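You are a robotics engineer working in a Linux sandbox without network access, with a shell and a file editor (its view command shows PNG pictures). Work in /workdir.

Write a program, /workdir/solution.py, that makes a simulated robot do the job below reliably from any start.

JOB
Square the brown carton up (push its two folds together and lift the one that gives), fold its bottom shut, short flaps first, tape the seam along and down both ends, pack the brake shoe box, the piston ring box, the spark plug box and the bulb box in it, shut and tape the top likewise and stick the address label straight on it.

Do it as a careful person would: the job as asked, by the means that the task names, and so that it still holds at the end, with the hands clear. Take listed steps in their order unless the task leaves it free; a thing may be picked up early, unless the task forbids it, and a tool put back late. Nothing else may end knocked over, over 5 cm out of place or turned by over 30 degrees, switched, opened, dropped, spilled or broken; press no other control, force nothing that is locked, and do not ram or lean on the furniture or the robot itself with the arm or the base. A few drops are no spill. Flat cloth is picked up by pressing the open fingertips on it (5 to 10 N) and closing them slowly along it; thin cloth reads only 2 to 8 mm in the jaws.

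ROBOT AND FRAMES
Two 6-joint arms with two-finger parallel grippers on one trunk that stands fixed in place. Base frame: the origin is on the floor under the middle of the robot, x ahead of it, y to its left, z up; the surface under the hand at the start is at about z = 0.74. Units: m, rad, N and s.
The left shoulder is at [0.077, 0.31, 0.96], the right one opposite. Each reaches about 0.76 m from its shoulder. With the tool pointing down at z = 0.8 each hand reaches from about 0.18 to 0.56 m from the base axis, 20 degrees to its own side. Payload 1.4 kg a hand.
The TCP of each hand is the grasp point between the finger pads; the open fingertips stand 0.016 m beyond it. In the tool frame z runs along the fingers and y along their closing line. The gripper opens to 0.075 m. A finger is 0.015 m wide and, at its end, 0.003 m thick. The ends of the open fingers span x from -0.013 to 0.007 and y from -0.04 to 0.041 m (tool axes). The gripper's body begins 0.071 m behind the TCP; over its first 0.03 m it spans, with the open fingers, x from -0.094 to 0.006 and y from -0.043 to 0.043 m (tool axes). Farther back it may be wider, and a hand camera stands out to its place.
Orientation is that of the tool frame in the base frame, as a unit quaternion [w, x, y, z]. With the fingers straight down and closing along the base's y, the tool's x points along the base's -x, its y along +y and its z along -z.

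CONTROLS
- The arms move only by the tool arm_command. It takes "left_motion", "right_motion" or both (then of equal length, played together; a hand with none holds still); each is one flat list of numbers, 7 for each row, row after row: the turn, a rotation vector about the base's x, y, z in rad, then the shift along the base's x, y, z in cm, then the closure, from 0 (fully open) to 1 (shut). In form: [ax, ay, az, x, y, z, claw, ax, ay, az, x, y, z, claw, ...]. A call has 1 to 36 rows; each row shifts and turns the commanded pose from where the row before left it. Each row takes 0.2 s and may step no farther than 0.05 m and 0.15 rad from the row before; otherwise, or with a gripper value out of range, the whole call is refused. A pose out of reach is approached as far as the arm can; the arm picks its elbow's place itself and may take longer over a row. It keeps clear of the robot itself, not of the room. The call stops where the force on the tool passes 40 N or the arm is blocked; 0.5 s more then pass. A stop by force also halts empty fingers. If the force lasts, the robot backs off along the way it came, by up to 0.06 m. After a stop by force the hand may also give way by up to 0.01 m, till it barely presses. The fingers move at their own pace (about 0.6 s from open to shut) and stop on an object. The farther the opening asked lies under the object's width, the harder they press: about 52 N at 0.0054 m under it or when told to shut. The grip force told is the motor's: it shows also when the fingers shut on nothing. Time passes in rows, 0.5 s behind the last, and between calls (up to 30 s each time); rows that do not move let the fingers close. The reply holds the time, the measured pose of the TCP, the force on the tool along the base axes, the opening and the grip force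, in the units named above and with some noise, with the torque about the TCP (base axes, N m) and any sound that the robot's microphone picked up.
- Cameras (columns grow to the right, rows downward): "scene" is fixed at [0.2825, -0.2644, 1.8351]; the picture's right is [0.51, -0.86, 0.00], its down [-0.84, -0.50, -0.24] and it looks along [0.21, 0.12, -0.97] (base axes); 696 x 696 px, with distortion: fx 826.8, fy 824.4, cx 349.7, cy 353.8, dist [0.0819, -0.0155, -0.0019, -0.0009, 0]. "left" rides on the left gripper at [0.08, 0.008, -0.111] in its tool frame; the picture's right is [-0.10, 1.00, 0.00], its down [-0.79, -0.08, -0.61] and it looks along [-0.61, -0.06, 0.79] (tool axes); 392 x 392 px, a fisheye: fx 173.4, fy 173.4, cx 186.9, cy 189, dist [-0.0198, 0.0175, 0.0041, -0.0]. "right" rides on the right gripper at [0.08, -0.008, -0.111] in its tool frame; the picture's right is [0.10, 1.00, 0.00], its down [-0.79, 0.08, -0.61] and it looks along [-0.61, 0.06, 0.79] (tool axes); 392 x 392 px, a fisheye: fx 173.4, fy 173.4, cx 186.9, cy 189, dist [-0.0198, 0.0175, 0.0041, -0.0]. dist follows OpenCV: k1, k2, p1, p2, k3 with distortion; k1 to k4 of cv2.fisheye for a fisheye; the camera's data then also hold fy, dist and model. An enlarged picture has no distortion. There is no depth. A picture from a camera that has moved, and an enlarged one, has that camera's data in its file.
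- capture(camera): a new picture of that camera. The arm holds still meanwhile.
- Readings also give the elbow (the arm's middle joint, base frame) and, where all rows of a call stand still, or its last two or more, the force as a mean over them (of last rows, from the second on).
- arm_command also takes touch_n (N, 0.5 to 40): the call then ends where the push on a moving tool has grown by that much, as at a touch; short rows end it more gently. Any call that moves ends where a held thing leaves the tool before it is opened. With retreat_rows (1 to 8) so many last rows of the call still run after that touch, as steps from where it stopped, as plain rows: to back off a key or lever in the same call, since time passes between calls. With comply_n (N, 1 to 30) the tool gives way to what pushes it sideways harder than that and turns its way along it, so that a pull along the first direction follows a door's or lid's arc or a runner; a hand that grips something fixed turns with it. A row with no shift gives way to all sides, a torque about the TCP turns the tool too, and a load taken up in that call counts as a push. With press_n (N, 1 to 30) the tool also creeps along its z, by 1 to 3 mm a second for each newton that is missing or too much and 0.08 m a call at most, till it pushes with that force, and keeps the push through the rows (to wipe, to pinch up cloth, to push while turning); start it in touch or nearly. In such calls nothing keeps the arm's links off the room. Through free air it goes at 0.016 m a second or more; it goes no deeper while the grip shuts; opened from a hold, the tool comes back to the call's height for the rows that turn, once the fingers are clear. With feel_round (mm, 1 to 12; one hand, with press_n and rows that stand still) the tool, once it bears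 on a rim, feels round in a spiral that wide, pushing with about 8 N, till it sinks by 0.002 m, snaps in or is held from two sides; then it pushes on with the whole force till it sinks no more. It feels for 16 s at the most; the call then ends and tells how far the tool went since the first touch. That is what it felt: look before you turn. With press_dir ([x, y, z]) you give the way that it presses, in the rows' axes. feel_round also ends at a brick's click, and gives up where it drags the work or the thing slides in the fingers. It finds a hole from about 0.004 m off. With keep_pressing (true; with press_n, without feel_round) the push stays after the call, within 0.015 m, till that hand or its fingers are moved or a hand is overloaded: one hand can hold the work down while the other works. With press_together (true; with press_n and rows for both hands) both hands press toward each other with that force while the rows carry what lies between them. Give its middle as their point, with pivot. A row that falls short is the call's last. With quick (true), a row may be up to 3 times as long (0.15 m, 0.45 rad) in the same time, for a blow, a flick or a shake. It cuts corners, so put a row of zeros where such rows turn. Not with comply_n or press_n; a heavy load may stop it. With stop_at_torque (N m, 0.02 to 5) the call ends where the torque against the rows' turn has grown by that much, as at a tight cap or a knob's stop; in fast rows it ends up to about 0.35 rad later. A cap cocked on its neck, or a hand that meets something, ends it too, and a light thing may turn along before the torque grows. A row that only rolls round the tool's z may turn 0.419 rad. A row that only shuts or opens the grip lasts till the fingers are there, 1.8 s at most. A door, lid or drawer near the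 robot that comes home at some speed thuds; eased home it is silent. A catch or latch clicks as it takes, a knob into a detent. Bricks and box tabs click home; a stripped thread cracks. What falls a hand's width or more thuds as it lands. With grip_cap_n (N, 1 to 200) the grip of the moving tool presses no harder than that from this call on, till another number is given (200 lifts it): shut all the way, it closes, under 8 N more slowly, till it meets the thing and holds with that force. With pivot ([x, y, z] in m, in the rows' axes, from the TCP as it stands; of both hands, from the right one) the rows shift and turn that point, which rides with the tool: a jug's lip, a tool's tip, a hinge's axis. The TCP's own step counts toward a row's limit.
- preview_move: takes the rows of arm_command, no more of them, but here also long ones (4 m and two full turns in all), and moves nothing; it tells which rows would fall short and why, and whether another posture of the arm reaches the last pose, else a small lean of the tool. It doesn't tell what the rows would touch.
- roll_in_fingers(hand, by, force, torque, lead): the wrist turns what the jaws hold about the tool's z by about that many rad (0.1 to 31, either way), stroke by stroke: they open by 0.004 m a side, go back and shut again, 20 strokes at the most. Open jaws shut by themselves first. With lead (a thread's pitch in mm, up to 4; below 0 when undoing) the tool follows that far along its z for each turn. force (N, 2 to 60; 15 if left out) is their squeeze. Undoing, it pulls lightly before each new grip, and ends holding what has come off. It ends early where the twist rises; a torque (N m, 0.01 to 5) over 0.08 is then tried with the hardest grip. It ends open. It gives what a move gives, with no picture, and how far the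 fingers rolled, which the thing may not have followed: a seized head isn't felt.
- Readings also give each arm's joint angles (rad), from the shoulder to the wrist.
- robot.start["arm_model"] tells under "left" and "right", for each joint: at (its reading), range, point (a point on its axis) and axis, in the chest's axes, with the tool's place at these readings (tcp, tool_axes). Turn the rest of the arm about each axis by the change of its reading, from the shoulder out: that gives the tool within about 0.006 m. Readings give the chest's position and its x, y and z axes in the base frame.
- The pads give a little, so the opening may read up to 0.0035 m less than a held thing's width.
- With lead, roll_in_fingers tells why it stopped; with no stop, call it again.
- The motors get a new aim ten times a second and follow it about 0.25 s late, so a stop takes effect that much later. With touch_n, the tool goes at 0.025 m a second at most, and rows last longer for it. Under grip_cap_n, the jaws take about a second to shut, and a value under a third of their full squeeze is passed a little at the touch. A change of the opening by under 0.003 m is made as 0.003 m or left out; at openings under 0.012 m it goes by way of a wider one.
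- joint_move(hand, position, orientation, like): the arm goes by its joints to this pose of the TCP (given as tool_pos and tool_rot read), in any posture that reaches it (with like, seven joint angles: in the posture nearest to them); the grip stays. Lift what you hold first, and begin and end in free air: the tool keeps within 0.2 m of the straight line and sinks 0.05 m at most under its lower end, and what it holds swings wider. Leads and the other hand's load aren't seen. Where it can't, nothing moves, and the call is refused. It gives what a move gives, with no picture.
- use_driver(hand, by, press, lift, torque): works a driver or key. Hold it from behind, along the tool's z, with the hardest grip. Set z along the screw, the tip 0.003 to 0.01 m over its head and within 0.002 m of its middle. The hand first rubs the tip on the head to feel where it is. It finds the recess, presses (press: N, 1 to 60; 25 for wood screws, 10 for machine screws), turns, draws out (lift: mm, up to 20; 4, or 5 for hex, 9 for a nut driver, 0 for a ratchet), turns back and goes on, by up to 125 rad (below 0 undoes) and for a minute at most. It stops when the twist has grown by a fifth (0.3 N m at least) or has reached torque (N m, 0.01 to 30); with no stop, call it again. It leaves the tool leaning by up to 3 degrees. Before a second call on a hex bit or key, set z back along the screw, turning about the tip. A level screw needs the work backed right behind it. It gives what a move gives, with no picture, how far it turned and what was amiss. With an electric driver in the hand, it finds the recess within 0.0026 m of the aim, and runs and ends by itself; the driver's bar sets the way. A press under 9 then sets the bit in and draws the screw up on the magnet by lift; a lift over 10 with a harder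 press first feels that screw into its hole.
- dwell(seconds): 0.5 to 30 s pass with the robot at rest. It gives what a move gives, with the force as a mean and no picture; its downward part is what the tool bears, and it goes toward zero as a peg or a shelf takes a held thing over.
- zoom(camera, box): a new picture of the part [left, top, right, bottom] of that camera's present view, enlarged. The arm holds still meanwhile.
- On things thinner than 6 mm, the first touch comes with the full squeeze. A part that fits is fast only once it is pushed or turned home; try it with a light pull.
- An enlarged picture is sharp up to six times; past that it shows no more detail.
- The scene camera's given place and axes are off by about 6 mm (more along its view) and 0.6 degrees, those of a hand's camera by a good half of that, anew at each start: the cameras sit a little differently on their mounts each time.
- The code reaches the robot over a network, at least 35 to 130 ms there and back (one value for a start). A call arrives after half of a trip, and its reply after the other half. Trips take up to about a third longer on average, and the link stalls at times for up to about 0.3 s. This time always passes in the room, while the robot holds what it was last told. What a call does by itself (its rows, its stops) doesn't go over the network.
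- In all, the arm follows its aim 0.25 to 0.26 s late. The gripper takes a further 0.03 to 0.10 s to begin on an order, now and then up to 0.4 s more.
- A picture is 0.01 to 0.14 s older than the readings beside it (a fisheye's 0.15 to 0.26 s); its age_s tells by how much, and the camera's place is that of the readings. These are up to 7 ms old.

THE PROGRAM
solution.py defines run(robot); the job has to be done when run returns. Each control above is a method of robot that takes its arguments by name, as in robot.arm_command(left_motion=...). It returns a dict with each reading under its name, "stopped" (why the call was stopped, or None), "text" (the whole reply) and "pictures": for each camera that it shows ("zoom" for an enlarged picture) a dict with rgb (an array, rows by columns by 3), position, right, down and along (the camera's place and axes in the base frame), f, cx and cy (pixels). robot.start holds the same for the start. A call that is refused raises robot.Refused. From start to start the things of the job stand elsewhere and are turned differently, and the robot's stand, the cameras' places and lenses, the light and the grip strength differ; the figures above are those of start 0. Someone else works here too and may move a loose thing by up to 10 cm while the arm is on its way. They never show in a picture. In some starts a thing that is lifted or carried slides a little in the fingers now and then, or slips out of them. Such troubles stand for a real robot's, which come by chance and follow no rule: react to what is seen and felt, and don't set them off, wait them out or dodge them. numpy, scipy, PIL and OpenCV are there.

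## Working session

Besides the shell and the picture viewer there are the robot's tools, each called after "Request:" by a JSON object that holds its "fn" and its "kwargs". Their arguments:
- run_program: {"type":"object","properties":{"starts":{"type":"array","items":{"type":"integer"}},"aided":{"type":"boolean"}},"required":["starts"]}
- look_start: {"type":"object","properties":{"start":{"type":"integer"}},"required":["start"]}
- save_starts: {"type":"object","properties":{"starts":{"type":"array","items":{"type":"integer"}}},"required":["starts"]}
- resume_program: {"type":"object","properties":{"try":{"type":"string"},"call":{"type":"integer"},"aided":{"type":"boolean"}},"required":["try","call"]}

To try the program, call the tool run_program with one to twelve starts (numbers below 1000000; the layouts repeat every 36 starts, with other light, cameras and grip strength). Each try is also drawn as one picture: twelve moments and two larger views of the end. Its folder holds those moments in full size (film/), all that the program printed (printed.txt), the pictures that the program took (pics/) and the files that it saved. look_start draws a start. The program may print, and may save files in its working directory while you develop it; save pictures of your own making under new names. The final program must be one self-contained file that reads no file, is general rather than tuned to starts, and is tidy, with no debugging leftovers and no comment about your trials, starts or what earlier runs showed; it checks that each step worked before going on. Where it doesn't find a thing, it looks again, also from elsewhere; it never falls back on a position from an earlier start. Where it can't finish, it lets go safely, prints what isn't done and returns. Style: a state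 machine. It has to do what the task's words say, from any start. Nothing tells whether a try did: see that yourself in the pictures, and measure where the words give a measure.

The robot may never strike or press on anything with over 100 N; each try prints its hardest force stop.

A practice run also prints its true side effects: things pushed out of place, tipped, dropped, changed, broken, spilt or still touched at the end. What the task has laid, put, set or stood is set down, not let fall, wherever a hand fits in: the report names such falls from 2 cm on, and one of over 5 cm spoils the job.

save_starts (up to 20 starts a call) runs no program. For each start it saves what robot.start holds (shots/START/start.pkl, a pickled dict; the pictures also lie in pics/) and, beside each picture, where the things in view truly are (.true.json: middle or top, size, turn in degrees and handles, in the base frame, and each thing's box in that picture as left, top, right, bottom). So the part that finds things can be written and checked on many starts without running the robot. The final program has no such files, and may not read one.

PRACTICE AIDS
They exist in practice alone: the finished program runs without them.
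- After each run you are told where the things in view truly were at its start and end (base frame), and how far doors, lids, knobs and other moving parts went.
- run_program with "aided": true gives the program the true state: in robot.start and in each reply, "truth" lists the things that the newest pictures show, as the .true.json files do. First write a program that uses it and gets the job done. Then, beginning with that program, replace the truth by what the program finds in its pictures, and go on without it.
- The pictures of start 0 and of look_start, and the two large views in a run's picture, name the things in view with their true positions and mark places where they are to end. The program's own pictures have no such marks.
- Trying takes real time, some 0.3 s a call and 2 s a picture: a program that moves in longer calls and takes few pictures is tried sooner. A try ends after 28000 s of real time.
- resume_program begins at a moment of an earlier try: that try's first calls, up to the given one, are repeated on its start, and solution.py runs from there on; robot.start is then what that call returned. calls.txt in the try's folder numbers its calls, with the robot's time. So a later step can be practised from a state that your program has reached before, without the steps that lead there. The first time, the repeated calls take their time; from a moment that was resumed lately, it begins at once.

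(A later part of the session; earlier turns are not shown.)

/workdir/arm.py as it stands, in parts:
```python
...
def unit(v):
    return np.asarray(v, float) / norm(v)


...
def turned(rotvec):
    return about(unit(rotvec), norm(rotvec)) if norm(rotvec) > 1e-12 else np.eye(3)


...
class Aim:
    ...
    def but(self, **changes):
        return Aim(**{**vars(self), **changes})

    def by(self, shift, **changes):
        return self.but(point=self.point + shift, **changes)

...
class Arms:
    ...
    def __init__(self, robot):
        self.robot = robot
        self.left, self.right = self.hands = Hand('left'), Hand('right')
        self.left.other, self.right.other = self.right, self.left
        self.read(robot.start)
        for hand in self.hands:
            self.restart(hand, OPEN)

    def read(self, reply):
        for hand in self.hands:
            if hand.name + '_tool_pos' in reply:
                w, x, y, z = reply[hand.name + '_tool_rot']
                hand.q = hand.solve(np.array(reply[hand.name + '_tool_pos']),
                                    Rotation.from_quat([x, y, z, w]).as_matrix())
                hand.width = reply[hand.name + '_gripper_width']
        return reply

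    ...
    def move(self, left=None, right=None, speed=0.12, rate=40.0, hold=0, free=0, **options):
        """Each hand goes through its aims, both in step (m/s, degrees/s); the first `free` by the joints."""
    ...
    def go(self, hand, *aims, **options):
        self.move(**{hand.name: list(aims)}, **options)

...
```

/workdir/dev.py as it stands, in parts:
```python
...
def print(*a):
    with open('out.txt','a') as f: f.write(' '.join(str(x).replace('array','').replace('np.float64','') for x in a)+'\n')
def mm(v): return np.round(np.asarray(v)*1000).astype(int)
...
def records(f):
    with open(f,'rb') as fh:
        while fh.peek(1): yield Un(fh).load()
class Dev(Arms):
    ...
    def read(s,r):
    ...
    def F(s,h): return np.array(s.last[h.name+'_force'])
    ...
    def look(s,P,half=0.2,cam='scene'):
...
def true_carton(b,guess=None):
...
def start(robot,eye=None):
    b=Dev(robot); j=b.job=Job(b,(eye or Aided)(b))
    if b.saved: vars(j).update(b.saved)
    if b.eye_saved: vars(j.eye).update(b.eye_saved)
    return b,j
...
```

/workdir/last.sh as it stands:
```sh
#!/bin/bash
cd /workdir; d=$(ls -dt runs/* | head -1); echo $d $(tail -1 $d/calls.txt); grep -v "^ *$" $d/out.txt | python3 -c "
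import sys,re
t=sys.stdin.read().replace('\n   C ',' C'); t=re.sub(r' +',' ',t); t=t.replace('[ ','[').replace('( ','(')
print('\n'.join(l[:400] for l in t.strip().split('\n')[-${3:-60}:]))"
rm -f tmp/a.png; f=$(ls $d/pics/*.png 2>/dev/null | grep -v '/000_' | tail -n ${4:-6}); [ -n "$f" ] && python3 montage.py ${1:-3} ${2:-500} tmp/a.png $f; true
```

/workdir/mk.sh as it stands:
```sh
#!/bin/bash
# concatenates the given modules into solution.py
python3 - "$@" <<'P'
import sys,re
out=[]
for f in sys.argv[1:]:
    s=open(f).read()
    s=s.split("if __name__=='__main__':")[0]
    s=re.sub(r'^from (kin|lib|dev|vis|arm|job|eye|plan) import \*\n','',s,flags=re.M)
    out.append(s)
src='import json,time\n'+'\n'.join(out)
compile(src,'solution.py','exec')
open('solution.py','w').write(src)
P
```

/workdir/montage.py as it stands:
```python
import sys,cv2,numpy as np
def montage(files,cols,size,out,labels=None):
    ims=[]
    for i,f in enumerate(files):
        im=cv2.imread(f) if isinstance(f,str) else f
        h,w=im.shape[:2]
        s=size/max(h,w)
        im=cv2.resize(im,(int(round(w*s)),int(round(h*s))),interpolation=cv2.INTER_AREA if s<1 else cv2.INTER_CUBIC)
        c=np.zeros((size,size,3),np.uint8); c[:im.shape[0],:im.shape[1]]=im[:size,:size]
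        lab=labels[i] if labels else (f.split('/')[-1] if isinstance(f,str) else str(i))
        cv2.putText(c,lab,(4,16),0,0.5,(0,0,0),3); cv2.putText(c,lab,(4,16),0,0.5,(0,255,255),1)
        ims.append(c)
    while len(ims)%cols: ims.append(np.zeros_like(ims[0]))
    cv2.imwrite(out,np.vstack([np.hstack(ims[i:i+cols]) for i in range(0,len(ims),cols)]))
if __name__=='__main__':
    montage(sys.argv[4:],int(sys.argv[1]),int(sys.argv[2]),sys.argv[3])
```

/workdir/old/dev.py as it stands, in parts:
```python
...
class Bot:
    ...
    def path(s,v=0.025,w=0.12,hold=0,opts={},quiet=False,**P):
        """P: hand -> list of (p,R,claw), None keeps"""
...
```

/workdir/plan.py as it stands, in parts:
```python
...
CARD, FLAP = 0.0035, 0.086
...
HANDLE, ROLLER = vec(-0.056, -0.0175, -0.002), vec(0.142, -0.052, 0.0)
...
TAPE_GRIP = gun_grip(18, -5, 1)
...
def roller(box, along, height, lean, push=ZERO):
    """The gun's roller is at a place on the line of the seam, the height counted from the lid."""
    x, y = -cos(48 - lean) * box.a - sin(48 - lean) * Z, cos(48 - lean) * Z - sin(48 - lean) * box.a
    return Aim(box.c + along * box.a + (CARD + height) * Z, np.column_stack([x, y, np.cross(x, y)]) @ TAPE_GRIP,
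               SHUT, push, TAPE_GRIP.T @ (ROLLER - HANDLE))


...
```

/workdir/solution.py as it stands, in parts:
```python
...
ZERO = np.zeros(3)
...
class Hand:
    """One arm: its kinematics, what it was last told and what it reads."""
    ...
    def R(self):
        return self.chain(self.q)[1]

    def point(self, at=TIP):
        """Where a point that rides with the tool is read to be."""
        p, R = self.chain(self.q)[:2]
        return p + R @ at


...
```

```bash
cd /workdir && grep -n "^def gs\|^def gun_true\|^def true_gun" -A7 runs/051*/solution.py | cut -c1-260; python3 - <<'E'
import sys; sys.path.insert(0,'.')
from dev import *
from builtins import print
for run,ns in (('069',range(135,147)),('072',range(188,206))):
  for e in records(glob.glob('runs/%s*/log2.pkl'%run)[0]):
    if e['n'] in ns:
        g=e['T']['red tape gun']; h=Hand('right'); h.q=e['q'][1]; a=e['h'][1][4]
        print(e['n'],'red tape gun' in e['seen'],mm(g['centre']),g['yaw'],g['tilt'],mm(g['handles'][0]),'in tool',mm(h.R.T@(g['centre']-h.point(ZERO))),mm(h.R.T@(g['handles'][0]-h.point(ZERO))),'e',mm(h.point(a.at)-a.point))
E
```

```text
683:def gun_true(b,Rg):
684-    g=b.T['red tape gun']; G=b.right.R@Rg.T
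685-    a=unit(G@[-.093,-.018,0]); t=unit(np.array(g['handles'][0])-g['centre']); G=turned(np.cross(a,t))@G
686-    return np.array(g['centre']),G
687:def gs(b,B,Rg):
688-    c,G=gun_true(b,Rg); p=c+G@ROLLER-B.c-CARD*Z
689-    print('   roller a,f,z',mm([p@B.a,p@B.f,p[2]]),'lean %.0f'%(48-np.degrees(np.arctan2(-G[2,0],-G[:,0]@B.a))),'' if 'red tape gun' in b.seen else '(old)')
690-def gun_balls(Rg): return np.array([[*(Rg.T@(p-GRASP)),r] for p,r in ((vec(0.037,0.008,0),0.058),(ROLLER,0.025),(vec(0.1,-0.03,0),0.03),(vec(-0.13,-0.018,0),0.016))])
691-def roll_at(B,Rg,a,z,lean,fa=0,fz=0): return gun_aim(B.c+a*B.a+(CARD+z)*Z,B.a,lean,Rg,push=fa*B.a+fz*Z)
692-def tapes(b): print('   ',[(n,{k:v for k,v in b.T[n].items() if k!='name'}) for n in b.seen if 'tape' in n and 'gun' not in n] or '')
693-
694-def straddle(h,B,B2,sa,sf,w=0.06,depth=0.024):
135 True [ 401 -486  769] 44.0 0 [ 347 -564  769] in tool [ 33 -17  69] [-55   6  43] e [-1  0 -1]
136 True [ 401 -486  769] 44.0 0 [ 347 -564  769] in tool [ 56 -18  14] [-33   2 -13] e [-1 -1  0]
137 True [ 401 -486  769] 44.0 0 [ 347 -564  769] in tool [ 54 -18  13] [-35   1 -14] e [ 1  0 -1]
138 True [ 397 -480  772] 47.0 6 [ 345 -560  771] in tool [ 54 -25  13] [-35  -3 -15] e [2 1 1]
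139 True [ 398 -483  826] 47.0 9 [ 346 -562  831] in tool [ 51 -25  17] [-35  -5 -16] e [ 4 -1  1]
140 True [ 397 -481  827] 47.0 8 [ 345 -561  831] in tool [ 52 -28  16] [-35  -6 -16] e [ 4 -1  1]
141 True [ 407 -381 1000] 91.0 93 [ 403 -390 1095] in tool [ 53 -22   8] [-34   1 -25] e [-3  4  1]
142 True [ 402 -347 1001] 90.0 94 [ 397 -355 1096] in tool [ 52 -21   8] [-34   2 -25] e [-3  1  0]
143 True [ 398 -339 1046] 94.0 93 [ 395 -348 1140] in tool [ 51 -24   7] [-34   1 -26] e [-8  5 -8]
144 True [ 398 -345 1045] 96.0 92 [ 396 -354 1140] in tool [ 53 -21   8] [-33   4 -25] e [-10   6  -8]
145 True [ 364 -159 1087] -69.0 91 [ 355 -131 1177] in tool [ 49 -17   7] [-37   5 -27] e [ -5 -17 -13]
146 True [ 401 -364 1132] -71.0 90 [ 394 -340 1224] in tool [ 52 -23   6] [-35   1 -27] e [ -6  -2 -11]
188 False [ 397 -480  769] 43.0 0 [ 340 -556  769] in tool [ 33 158 265] [ 15  65 278] e [-4 -2  4]
189 False [ 397 -480  769] 43.0 0 [ 340 -556  769] in tool [ 33 158 265] [ 15  65 278] e [-4 -2  4]
190 False [ 397 -480  769] 43.0 0 [ 340 -556  769] in tool [ 33 158 265] [ 15  65 278] e [-4 -2  4]
191 True [ 397 -480  769] 43.0 0 [ 340 -556  769] in tool [ 35 -25  71] [-54  -7  44] e [-1 -1  1]
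192 True [ 397 -480  769] 43.0 0 [ 340 -556  769] in tool [ 33 -26  72] [-56  -7  44] e [ 1 -1  2]
193 True [ 397 -480  769] 43.0 0 [ 340 -556  769] in tool [ 33 -26  72] [-56  -7  44] e [ 1 -1  2]
194 True [ 397 -480  769] 43.0 0 [ 340 -556  769] in tool [ 55 -16  15] [-35   1 -13] e [-2  1  0]
195 True [ 397 -480  769] 43.0 0 [ 340 -556  769] in tool [ 54 -18  13] [-36  -1 -14] e [1 0 0]
196 True [ 393 -474  773] 46.0 6 [ 341 -553  771] in tool [ 53 -25  11] [-35  -3 -15] e [3 2 2]
197 True [ 393 -478  826] 46.0 8 [ 340 -557  830] in tool [ 51 -24  15] [-37  -4 -15] e [ 3 -2  0]
198 True [ 392 -476  826] 46.0 8 [ 339 -555  830] in tool [ 52 -27  15] [-36  -6 -15] e [ 3 -2  0]
199 True [ 452 -379 1001] 93.0 92 [ 450 -387 1096] in tool [ 54 -22   7] [-34   1 -24] e [ 0 -1  2]
200 True [ 445 -339  999] 95.0 92 [ 443 -347 1094] in tool [ 53 -21   7] [-34   2 -24] e [-5  2 -2]
201 True [ 443 -332 1047] 97.0 91 [ 442 -340 1141] in tool [ 52 -24   7] [-34   0 -24] e [-9  5 -7]
202 True [ 444 -338 1046] 99.0 91 [ 444 -346 1141] in tool [ 54 -20   8] [-33   4 -23] e [-8  5 -7]
203 True [ 412 -129 1085] -89.0 89 [ 407 -106 1177] in tool [ 50 -16   6] [-36   6 -25] e [-13   9 -11]
204 True [ 447 -357 1136] -84.0 90 [ 443 -333 1227] in tool [ 53 -22   5] [-34   0 -25] e [-3 -4 -7]
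205 True [ 394 -473  818] 46.0 8 [ 341 -552  822] in tool [ 54 -26  15] [-34  -4 -15] e [1 0 2]
```

```bash
cd /workdir && cat >> dev.py <<'E'
def gun_true(b):
    g=b.T['red tape gun']; G=b.right.R@TAPE_GRIP.T
    a=unit(G@[-.093,-.018,0]); t=unit(np.array(g['handles'][0])-g['centre']); G=turned(np.cross(a,t))@G
    return np.array(g['centre']),G
def gs(b):
    B=true_carton(b,b.job.carton); c,G=gun_true(b); p=c+G@ROLLER-B.c-CARD*Z
    return 'roller %s lean %.0f side %.0f %.0f'%(mm([p@B.a,p@B.f,p[2]]),48-np.degrees(np.arctan2(-G[2,0],-G[:,0]@B.a)),np.degrees(np.arcsin(G[2,2])),np.degrees(np.arcsin(G[:,2]@B.a)))+('' if 'red tape gun' in b.seen else '(old)')
E
cat > exp.py <<'E'
def run(robot):
    b,j=start(robot); box=j.carton; L,R=b.hands; b.quiet=False; b.watch=gs; print(gs(b))
    for a in (roller(box, -0.133, 0.034, -50), roller(box, -0.1, 0.034, -40), roller(box, -0.1, 0.016, -40),roller(box, -0.1, 0.016, -40, -7 * Z),*(roller(box, x, 0.016, -40, k * box.a - 7 * Z) for x,k in ((-0.08,.3),(-0.05,.8),(-0.02,1.3),(0.022,2)))):
        b.go(R,a,speed=0.04,rate=20)
    b.look(box.c,0.15,'left')
E
./mk.sh arm.py plan.py job.py dev.py exp.py
```

```text
(no output)
```

Request:
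{"fn": "resume_program", "kwargs": {"try": "072_start20", "call": 202, "aided": true}}

```text
start 20: the program ran to its end; ended at 490 s after 9 calls; force stops 0; side effects: spares carton back bottom is still touched; spares gun is still touched; picture: runs/073_start20/film.png
truly, at the start (base frame, m): brown carton middle [0.45, -0.165, 0.742], turned -90.0 degrees; brake shoe box middle [0.313, 0.063, 0.758], turned -77.0 degrees; brown carton inside top [0.405, -0.165, 0.828], turned -90.0 degrees; piston ring box middle [0.407, 0.212, 0.75], turned 168.0 degrees; spark plug box middle [0.509, 0.239, 0.752], turned 155.0 degrees; bulb box middle [0.638, -0.043, 0.759], turned 2.0 degrees; address label middle [0.635, 0.15, 0.815], turned -90.0 degrees; brown carton front bottom flap middle [0.356, -0.165, 0.742], turned to 0.0 degrees (shut 90.0, open 0.0); brown carton left bottom flap middle [0.36, -0.13, 0.749], turned to 0.0 degrees (shut 90.0, open 0.0); brown carton left wall middle [0.45, -0.13, 0.749], turned to 2.0 degrees (shut 90.0, open 0.0); brown carton back bottom flap middle [0.356, -0.335, 0.752], turned to 0.0 degrees (shut 90.0, open 0.0); brown carton back wall middle [0.45, -0.335, 0.752], turned to 178.0 degrees (shut 90.0, open 0.0); brown carton left top flap middle [0.54, -0.13, 0.749], turned to 0.0 degrees (shut 90.0, open 0.0); brown carton front top flap middle [0.544, -0.165, 0.742], turned to 0.0 degrees (shut 90.0, open 0.0); brown carton back top flap middle [0.544, -0.335, 0.752], turned to 0.0 degrees (shut 90.0, open 0.0); label feeder middle [0.661, 0.15, 0.777], turned -90.0 degrees
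truly, at the end (base frame, m): brown carton middle [0.505, -0.102, 0.876], turned 99.0 degrees; brake shoe box middle [0.419, 0.357, 0.758], turned 7.0 degrees; brown carton inside top [0.42, -0.115, 0.921], turned 99.0 degrees; piston ring box middle [0.407, 0.212, 0.75], turned 168.0 degrees; spark plug box middle [0.509, 0.239, 0.752], turned 155.0 degrees; bulb box middle [0.328, 0.152, 0.759], turned -32.0 degrees; address label middle [0.635, 0.15, 0.815], turned -90.0 degrees; brown carton right bottom flap middle [0.406, -0.035, 0.923], turned to 90.0 degrees (shut 90.0, open 0.0); brown carton right wall middle [0.401, 0.008, 0.876], turned to 87.9 degrees (shut 90.0, open 0.0); brown carton back bottom flap middle [0.375, -0.116, 0.927], turned to 90.3 degrees (shut 90.0, open 0.0); red tape gun middle [0.412, -0.13, 1.085], turned -89.0 degrees; brown carton front bottom flap middle [0.463, -0.109, 0.927], turned to 89.8 degrees (shut 90.0, open 0.0); brown carton back wall middle [0.333, -0.122, 0.876], turned to 92.1 degrees (shut 90.0, open 0.0); brown carton left bottom flap middle [0.432, -0.19, 0.923], turned to 90.0 degrees (shut 90.0, open 0.0); brown carton right top flap middle [0.401, 0.008, 0.786], turned to 0.0 degrees (shut 90.0, open 0.0); label feeder middle [0.661, 0.15, 0.777], turned -90.0 degrees
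truly, parts that move: brown carton front bottom flap turns from 90 (shut) to 0 (open) degrees: 0 at the start, 0 to 90.2 on the way, 89.8 at the end; brown carton left bottom flap turns from 90 (shut) to 0 (open) degrees: 0 at the start, 0 to 90 on the way, 90 at the end; brown carton left wall turns from 90 (shut) to 0 (open) degrees: 2 at the start, 2 to 88 on the way, 87.9 at the end; brown carton back bottom flap turns from 90 (shut) to 0 (open) degrees: 0 at the start, 0 to 90.3 on the way, 90.3 at the end; brown carton back wall turns from 90 (shut) to 0 (open) degrees: 178 at the start, 92 to 178 on the way, 92.1 at the end; brown carton left top flap turns from 90 (shut) to 0 (open) degrees: 0 at the start, 0 to 0 on the way, 0 at the end; brown carton front top flap turns from 90 (shut) to 0 (open) degrees: 0 at the start, 0 to 1.4 on the way, 1.2 at the end; brown carton back top flap turns from 90 (shut) to 0 (open) degrees: 0 at the start, -0.1 to 0.4 on the way, 0.3 at the end
```

```bash
cd /workdir && ./last.sh 3 600 90
```

```text
runs/073_start20 211 489.9 s zoom
resumed 072_start20 202 tape dt 0.00 d 0.001
roller [-138 -7 -7] lean -58 side -1 0
#203 r[437 -239 963] e[-2 4 -2] F[-1 -2 -7] w21.7 roller [-141 -2 31] lean -48 side -2 -1
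#204 r[429 -208 960] e[-5 4 -5] F[0 0 -8] w21.7 roller [-104 -6 32] lean -39 side -1 -1
#205 r[424 -211 942] e[-9 0 -5] F[4 0 0] w21.7 roller [-108 -10 15] lean -38 side -1 -0
#206 r[421 -215 935] e[-13 -4 -11] F[2 -1 4] w21.7 roller [-110 -13 9] lean -37 side -0 -0
#207 r[419 -201 935] e[-12 -10 -12] F[-1 -2 1] w21.7 roller [-97 -12 10] lean -36 side -0 -0
#208 r[416 -168 935] e[-10 -7 -12] F[-3 -2 0] w21.7 roller [-62 -10 9] lean -37 side -0 -1
#209 r[411 -132 935] e[-11 0 -12] F[-3 -2 -1] w21.7 roller [-26 -10 9] lean -37 side -0 -2
 #210 heard: snap
#210 r[403 -82 936] e[-13 9 -11] F[-2 -4 0] w21.7 roller [27 -10 9] lean -39 side -0 -2
```

View /workdir/tmp/a.png

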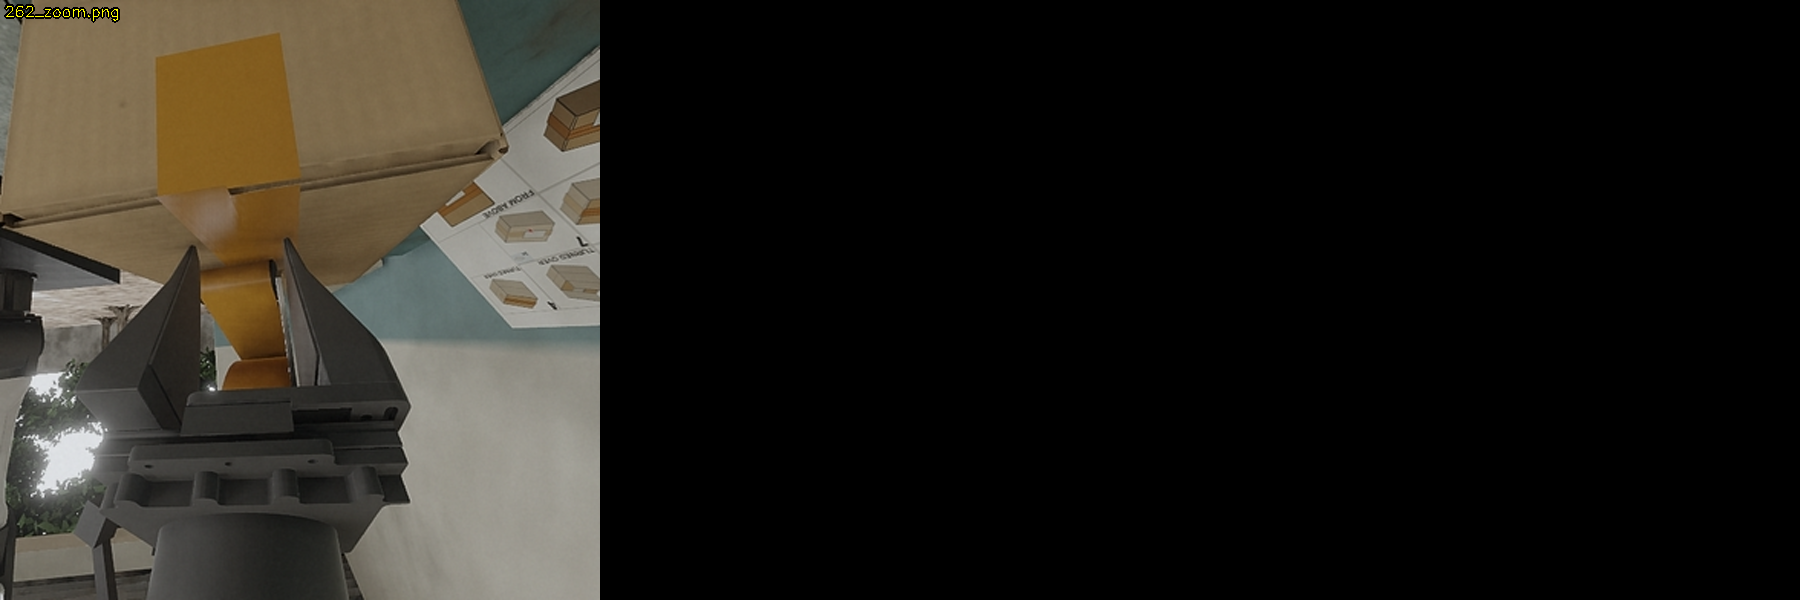

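```bash
cd /workdir && python3 - <<'E'
s=open('arm.py').read()
s=s.replace("""    def read(self, reply):
""","""    def read(self, reply):
        self.rips += sum(line.count('rip') for line in reply.get('text', '').splitlines() if line.startswith('heard'))
""")
s=s.replace("""        self.robot = robot
""","""        self.robot = robot
        self.rips = 0                 # how often tape has been heard coming off the roll
""")
open('arm.py','w').write(s)
E
cat > exp.py <<'E'
def run(robot):
    b,j=start(robot); box=j.carton; L,R=b.hands
    b.go(R,roller(box, -0.133, 0.034, -50), roller(box, -0.1, 0.034, -40),speed=0.04,rate=20)
    def land(x,f,force=7):
        n=b.rips; A=lambda h,p: roller(box,x,h,-40,-p*Z).by(f*box.f)
        b.go(R,R.aim.by(0.008*Z,push=ZERO),A(0.026,0),A(0.016,0),A(0.016,force),speed=0.05,hold=1)
        print('x %.3f f %.3f'%(x,f),gs(b),b.F(R)[2],b.rips-n); return b.rips>n
    for f in (-0.008,-0.004,-0.002,0,0.002,0.004,0.006,0.009):
        if land(-0.105,f): break
    for f in (0.03,0.026,0.023,0.02,0.017,0.014,0.011,0.008):
        if land(-0.08,f): break
    for p in (-6,-4,-2,0,2,4,6):
        if land(-0.05,0.008,p): break
    for x in np.arange(-0.044,0.035,0.007):
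        n=b.rips; b.go(R,roller(box,x,0.016,-40,-7*Z).by(0.008*box.f),speed=0.04); print(gs(b),b.F(R)[2],b.rips-n)
    b.look(box.c,0.15)
E
./mk.sh arm.py plan.py job.py dev.py exp.py
```

```text
(no output)
```

Request:
{"fn": "resume_program", "kwargs": {"try": "072_start20", "call": 202, "aided": true}}

```text
start 20: the program ran to its end; ended at 523 s after 28 calls; force stops 0; side effects: spares carton back bottom is still touched; spares gun is still touched; picture: runs/074_start20/film.png
truly, at the start (base frame, m): brown carton middle [0.45, -0.165, 0.742], turned -90.0 degrees; brake shoe box middle [0.313, 0.063, 0.758], turned -77.0 degrees; brown carton inside top [0.405, -0.165, 0.828], turned -90.0 degrees; piston ring box middle [0.407, 0.212, 0.75], turned 168.0 degrees; spark plug box middle [0.509, 0.239, 0.752], turned 155.0 degrees; bulb box middle [0.638, -0.043, 0.759], turned 2.0 degrees; address label middle [0.635, 0.15, 0.815], turned -90.0 degrees; brown carton front bottom flap middle [0.356, -0.165, 0.742], turned to 0.0 degrees (shut 90.0, open 0.0); brown carton left bottom flap middle [0.36, -0.13, 0.749], turned to 0.0 degrees (shut 90.0, open 0.0); brown carton left wall middle [0.45, -0.13, 0.749], turned to 2.0 degrees (shut 90.0, open 0.0); brown carton back bottom flap middle [0.356, -0.335, 0.752], turned to 0.0 degrees (shut 90.0, open 0.0); brown carton back wall middle [0.45, -0.335, 0.752], turned to 178.0 degrees (shut 90.0, open 0.0); brown carton left top flap middle [0.54, -0.13, 0.749], turned to 0.0 degrees (shut 90.0, open 0.0); brown carton front top flap middle [0.544, -0.165, 0.742], turned to 0.0 degrees (shut 90.0, open 0.0); brown carton back top flap middle [0.544, -0.335, 0.752], turned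 to 0.0 degrees (shut 90.0, open 0.0); label feeder middle [0.661, 0.15, 0.777], turned -90.0 degrees
truly, at the end (base frame, m): brown carton middle [0.505, -0.102, 0.876], turned 99.0 degrees; brake shoe box middle [0.419, 0.357, 0.758], turned 7.0 degrees; brown carton inside top [0.419, -0.115, 0.921], turned 99.0 degrees; piston ring box middle [0.407, 0.212, 0.75], turned 168.0 degrees; spark plug box middle [0.509, 0.239, 0.752], turned 155.0 degrees; bulb box middle [0.328, 0.152, 0.759], turned -32.0 degrees; address label middle [0.635, 0.15, 0.815], turned -90.0 degrees; brown carton right bottom flap middle [0.406, -0.035, 0.923], turned to 90.0 degrees (shut 90.0, open 0.0); brown carton right wall middle [0.4, 0.008, 0.876], turned to 88.0 degrees (shut 90.0, open 0.0); brown carton back bottom flap middle [0.375, -0.116, 0.927], turned to 90.3 degrees (shut 90.0, open 0.0); red tape gun middle [0.421, -0.134, 1.087], turned -81.0 degrees; brown carton front bottom flap middle [0.462, -0.109, 0.927], turned to 89.8 degrees (shut 90.0, open 0.0); brown carton back wall middle [0.333, -0.122, 0.876], turned to 92.0 degrees (shut 90.0, open 0.0); brown carton left bottom flap middle [0.432, -0.19, 0.923], turned to 90.0 degrees (shut 90.0, open 0.0); brown carton right top flap middle [0.401, 0.008, 0.786], turned to 0.0 degrees (shut 90.0, open 0.0); brown carton front top flap middle [0.504, -0.102, 0.783], turned to 0.9 degrees (shut 90.0, open 0.0)
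truly, parts that move: brown carton front bottom flap turns from 90 (shut) to 0 (open) degrees: 0 at the start, 0 to 89.9 on the way, 89.8 at the end; brown carton left bottom flap turns from 90 (shut) to 0 (open) degrees: 0 at the start, 0 to 90 on the way, 90 at the end; brown carton left wall turns from 90 (shut) to 0 (open) degrees: 2 at the start, 2 to 2 on the way, 2 at the end; brown carton back bottom flap turns from 90 (shut) to 0 (open) degrees: 0 at the start, 0 to 90.3 on the way, 90.3 at the end; brown carton back wall turns from 90 (shut) to 0 (open) degrees: 178 at the start, 92 to 178 on the way, 92 at the end; brown carton left top flap turns from 90 (shut) to 0 (open) degrees: 0 at the start, 0 to 0 on the way, 0 at the end; brown carton front top flap turns from 90 (shut) to 0 (open) degrees: 0 at the start, 0 to 1.1 on the way, 0.9 at the end; brown carton back top flap turns from 90 (shut) to 0 (open) degrees: 0 at the start, 0 to 0 on the way, 0 at the end
```

```bash
cd /workdir && ./last.sh 3 600 90 | grep -v heard
```

```text
runs/074_start20 230 522.9 s zoom
resumed 072_start20 202 tape dt 0.00 d 0.001
x -0.105 f -0.008 roller [-113 -24 9] lean -37 side 0 -1 4.5 0
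x -0.105 f -0.004 roller [-112 -19 9] lean -37 side 0 -1 4.6 0
x -0.105 f -0.002 roller [-113 -17 9] lean -37 side 0 -1 4.7 0
x -0.105 f 0.000 roller [-113 -16 9] lean -37 side 0 -1 4.2 0
x -0.105 f 0.002 roller [-113 -16 9] lean -37 side 1 -1 3.8 0
x -0.105 f 0.004 roller [-114 -11 9] lean -37 side 0 -1 3.9 0
x -0.105 f 0.006 roller [-113 -9 10] lean -38 side 0 -1 3.6 0
x -0.105 f 0.009 roller [-114 -6 10] lean -37 side 0 -1 3.8 1
x -0.080 f 0.030 roller [-90 15 10] lean -38 side 1 -0 3.6 1
x -0.050 f 0.008 roller [-49 39 64] lean -40 side -11 0 -2.9 0
x -0.050 f 0.008 roller [-53 25 48] lean -39 side -7 0 -3.1 0
x -0.050 f 0.008 roller [-53 15 35] lean -39 side -5 0 -1.9 0
x -0.050 f 0.008 roller [-56 0 19] lean -38 side -1 0 0.3 0
x -0.050 f 0.008 roller [-59 -3 10] lean -37 side -0 -0 -0.2 1
roller [-56 -4 10] lean -37 side -0 0 1.6 0
roller [-55 -2 10] lean -36 side -0 0 -0.1 0
roller [-48 -1 10] lean -36 side -1 -0 0.3 0
roller [-42 0 10] lean -36 side -1 -0 -0.1 0
roller [-35 0 10] lean -36 side -1 0 0.6 1
roller [-27 -1 10] lean -36 side -1 0 -0.1 0
roller [-20 1 10] lean -36 side -1 0 -0.5 0
roller [-13 0 10] lean -36 side -1 -0 0.3 1
roller [-8 1 9] lean -36 side -1 -0 -1.1 0
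roller [-2 1 9] lean -36 side -1 0 -0.2 0
roller [6 2 9] lean -36 side -1 0 0.6 1
roller [15 2 10] lean -36 side -1 0 -1.3 0
```

View /workdir/tmp/a.png

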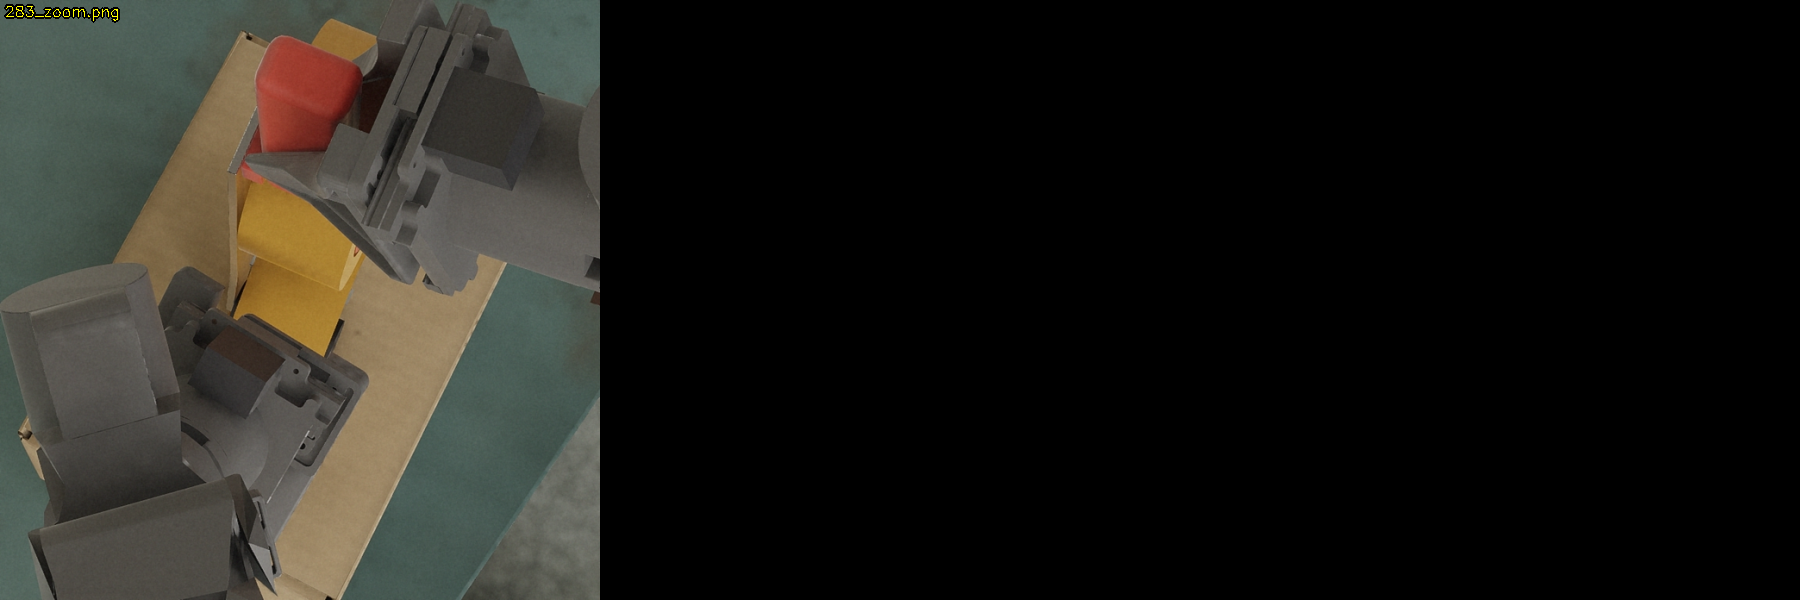

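```bash
cd /workdir && cat > exp.py <<'E'
def run(robot):
    b,j=start(robot); box=j.carton; L,R=b.hands; hold=L.aim
    def show(n): print(gs(b),np.round(b.F(R)@box.R),b.rips-n)
    def land(z,f):
        n=b.rips; A=lambda x,p: roller(box,x,z,-60,p*box.a).by(f*box.f)
        b.move(hold,[R.aim.by(-0.012*box.a,push=ZERO),A(-0.14,0),A(-0.133,0)],speed=0.05)
        b.move(hold.but(push=hold.push-3.5*box.a),A(-0.123,6.5),speed=0.04,hold=1)
        print('z %.3f f %.3f'%(z,f)); show(n); return b.rips>n
    land(-0.085,0.004)
    for z in np.arange(-0.079,0.012,0.006):
        n=b.rips; b.go(R,roller(box,-0.123,z,-60,6.5*box.a).by(0.004*box.f),speed=0.04); show(n)
    b.move(hold,[R.aim.by(-0.012*box.a,push=ZERO),R.aim.by(-0.06*box.a+0.02*Z,push=ZERO)])
    b.look(box.c-0.12*box.a-0.04*Z,0.1,'right')
E
./mk.sh arm.py plan.py job.py dev.py exp.py
```

```text
(no output)
```

Request:
{"fn": "resume_program", "kwargs": {"try": "072_start20", "call": 200, "aided": true}}

```text
start 20: the program ran to its end; ended at 492 s after 20 calls; force stops 0; side effects: spares carton back bottom is still touched; spares gun is still touched; picture: runs/075_start20/film.png
truly, at the start (base frame, m): brown carton middle [0.45, -0.165, 0.742], turned -90.0 degrees; brake shoe box middle [0.313, 0.063, 0.758], turned -77.0 degrees; brown carton inside top [0.405, -0.165, 0.828], turned -90.0 degrees; piston ring box middle [0.407, 0.212, 0.75], turned 168.0 degrees; spark plug box middle [0.509, 0.239, 0.752], turned 155.0 degrees; bulb box middle [0.638, -0.043, 0.759], turned 2.0 degrees; address label middle [0.635, 0.15, 0.815], turned -90.0 degrees; brown carton front bottom flap middle [0.356, -0.165, 0.742], turned to 0.0 degrees (shut 90.0, open 0.0);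 brown carton left bottom flap middle [0.36, -0.13, 0.749], turned to 0.0 degrees (shut 90.0, open 0.0); brown carton left wall middle [0.45, -0.13, 0.749], turned to 2.0 degrees (shut 90.0, open 0.0); brown carton back bottom flap middle [0.356, -0.335, 0.752], turned to 0.0 degrees (shut 90.0, open 0.0); brown carton back wall middle [0.45, -0.335, 0.752], turned to 178.0 degrees (shut 90.0, open 0.0); brown carton left top flap middle [0.54, -0.13, 0.749], turned to 0.0 degrees (shut 90.0, open 0.0); brown carton front top flap middle [0.544, -0.165, 0.742], turned to 0.0 degrees (shut 90.0, open 0.0); brown carton back top flap middle [0.544, -0.335, 0.752], turned to 0.0 degrees (shut 90.0, open 0.0); label feeder middle [0.661, 0.15, 0.777], turned -90.0 degrees
truly, at the end (base frame, m): brown carton middle [0.505, -0.102, 0.876], turned 99.0 degrees; brake shoe box middle [0.419, 0.357, 0.758], turned 7.0 degrees; brown carton inside top [0.42, -0.115, 0.921], turned 99.0 degrees; piston ring box middle [0.407, 0.212, 0.75], turned 168.0 degrees; spark plug box middle [0.509, 0.239, 0.752], turned 155.0 degrees; bulb box middle [0.328, 0.152, 0.759], turned -32.0 degrees; address label middle [0.635, 0.15, 0.815], turned -90.0 degrees; brown carton right bottom flap middle [0.406, -0.034, 0.923], turned to 90.0 degrees (shut 90.0, open 0.0); brown carton right wall middle [0.401, 0.008, 0.876], turned to 88.0 degrees (shut 90.0, open 0.0); brown carton back bottom flap middle [0.375, -0.116, 0.927], turned to 90.3 degrees (shut 90.0, open 0.0); red tape gun middle [0.458, -0.39, 1.077], turned 96.0 degrees; brown carton front bottom flap middle [0.463, -0.108, 0.927], turned to 89.8 degrees (shut 90.0, open 0.0); brown carton back wall middle [0.333, -0.122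, 0.876], turned to 92.0 degrees (shut 90.0, open 0.0); brown carton left bottom flap middle [0.432, -0.19, 0.923], turned to 90.0 degrees (shut 90.0, open 0.0); brown carton right top flap middle [0.401, 0.008, 0.786], turned to 0.0 degrees (shut 90.0, open 0.0); brown carton left wall middle [0.437, -0.233, 0.876], turned to 88.0 degrees (shut 90.0, open 0.0)
truly, parts that move: brown carton front bottom flap turns from 90 (shut) to 0 (open) degrees: 0 at the start, 0 to 90.2 on the way, 89.8 at the end; brown carton left bottom flap turns from 90 (shut) to 0 (open) degrees: 0 at the start, 0 to 90 on the way, 90 at the end; brown carton left wall turns from 90 (shut) to 0 (open) degrees: 2 at the start, 2 to 88 on the way, 88 at the end; brown carton back bottom flap turns from 90 (shut) to 0 (open) degrees: 0 at the start, 0 to 90.3 on the way, 90.3 at the end; brown carton back wall turns from 90 (shut) to 0 (open) degrees: 178 at the start, 92 to 178 on the way, 92 at the end; brown carton left top flap turns from 90 (shut) to 0 (open) degrees: 0 at the start, 0 to 0 on the way, 0 at the end; brown carton front top flap turns from 90 (shut) to 0 (open) degrees: 0 at the start, 0 to 1.4 on the way, 1.2 at the end; brown carton back top flap turns from 90 (shut) to 0 (open) degrees: 0 at the start, -0.1 to 0.4 on the way, 0.2 at the end
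```

```bash
cd /workdir && cp tmp/a.png tmp/b.png; ./last.sh 1 600 90 | grep -v heard
```

```text
runs/075_start20 220 492.1 s zoom
resumed 072_start20 200 tape dt 0.00 d 0.002
z -0.085 f 0.004
roller [-134 -2 -92] lean -57 side -2 -1 [3. -10. -2.] 0
roller [-135 -3 -92] lean -56 side -2 -0 [-0. -8. -8.] 0
roller [-135 -3 -86] lean -56 side -2 -0 [-1. -7. -10.] 0
roller [-135 -3 -81] lean -56 side -2 -0 [-1. -7. -8.] 0
roller [-134 -5 -74] lean -56 side -1 -0 [-0. -7. -8.] 0
roller [-134 -5 -68] lean -56 side -1 -0 [-1. -7. -8.] 0
roller [-134 -6 -62] lean -57 side -1 -0 [-0. -7. -9.] 0
roller [-134 -5 -57] lean -56 side -1 -0 [0. -6. -8.] 0
roller [-134 -5 -50] lean -56 side -1 -0 [-0. -7. -8.] 1
roller [-134 -6 -44] lean -57 side -1 -0 [0. -7. -8.] 0
roller [-135 -4 -39] lean -56 side -1 -0 [-1. -6. -8.] 1
roller [-135 -4 -33] lean -56 side -1 -0 [0. -6. -9.] 0
roller [-135 -4 -27] lean -56 side -1 -0 [0. -6. -9.] 0
roller [-135 -4 -21] lean -56 side -1 -0 [-1. -6. -8.] 1
roller [-135 -4 -14] lean -56 side -1 -0 [-1. -6. -8.] 0
roller [-135 -4 -9] lean -56 side -1 -0 [-1. -6. -9.] 0
roller [-126 1 7] lean -58 side -2 -0 [-1. -5. -4.] 1
```

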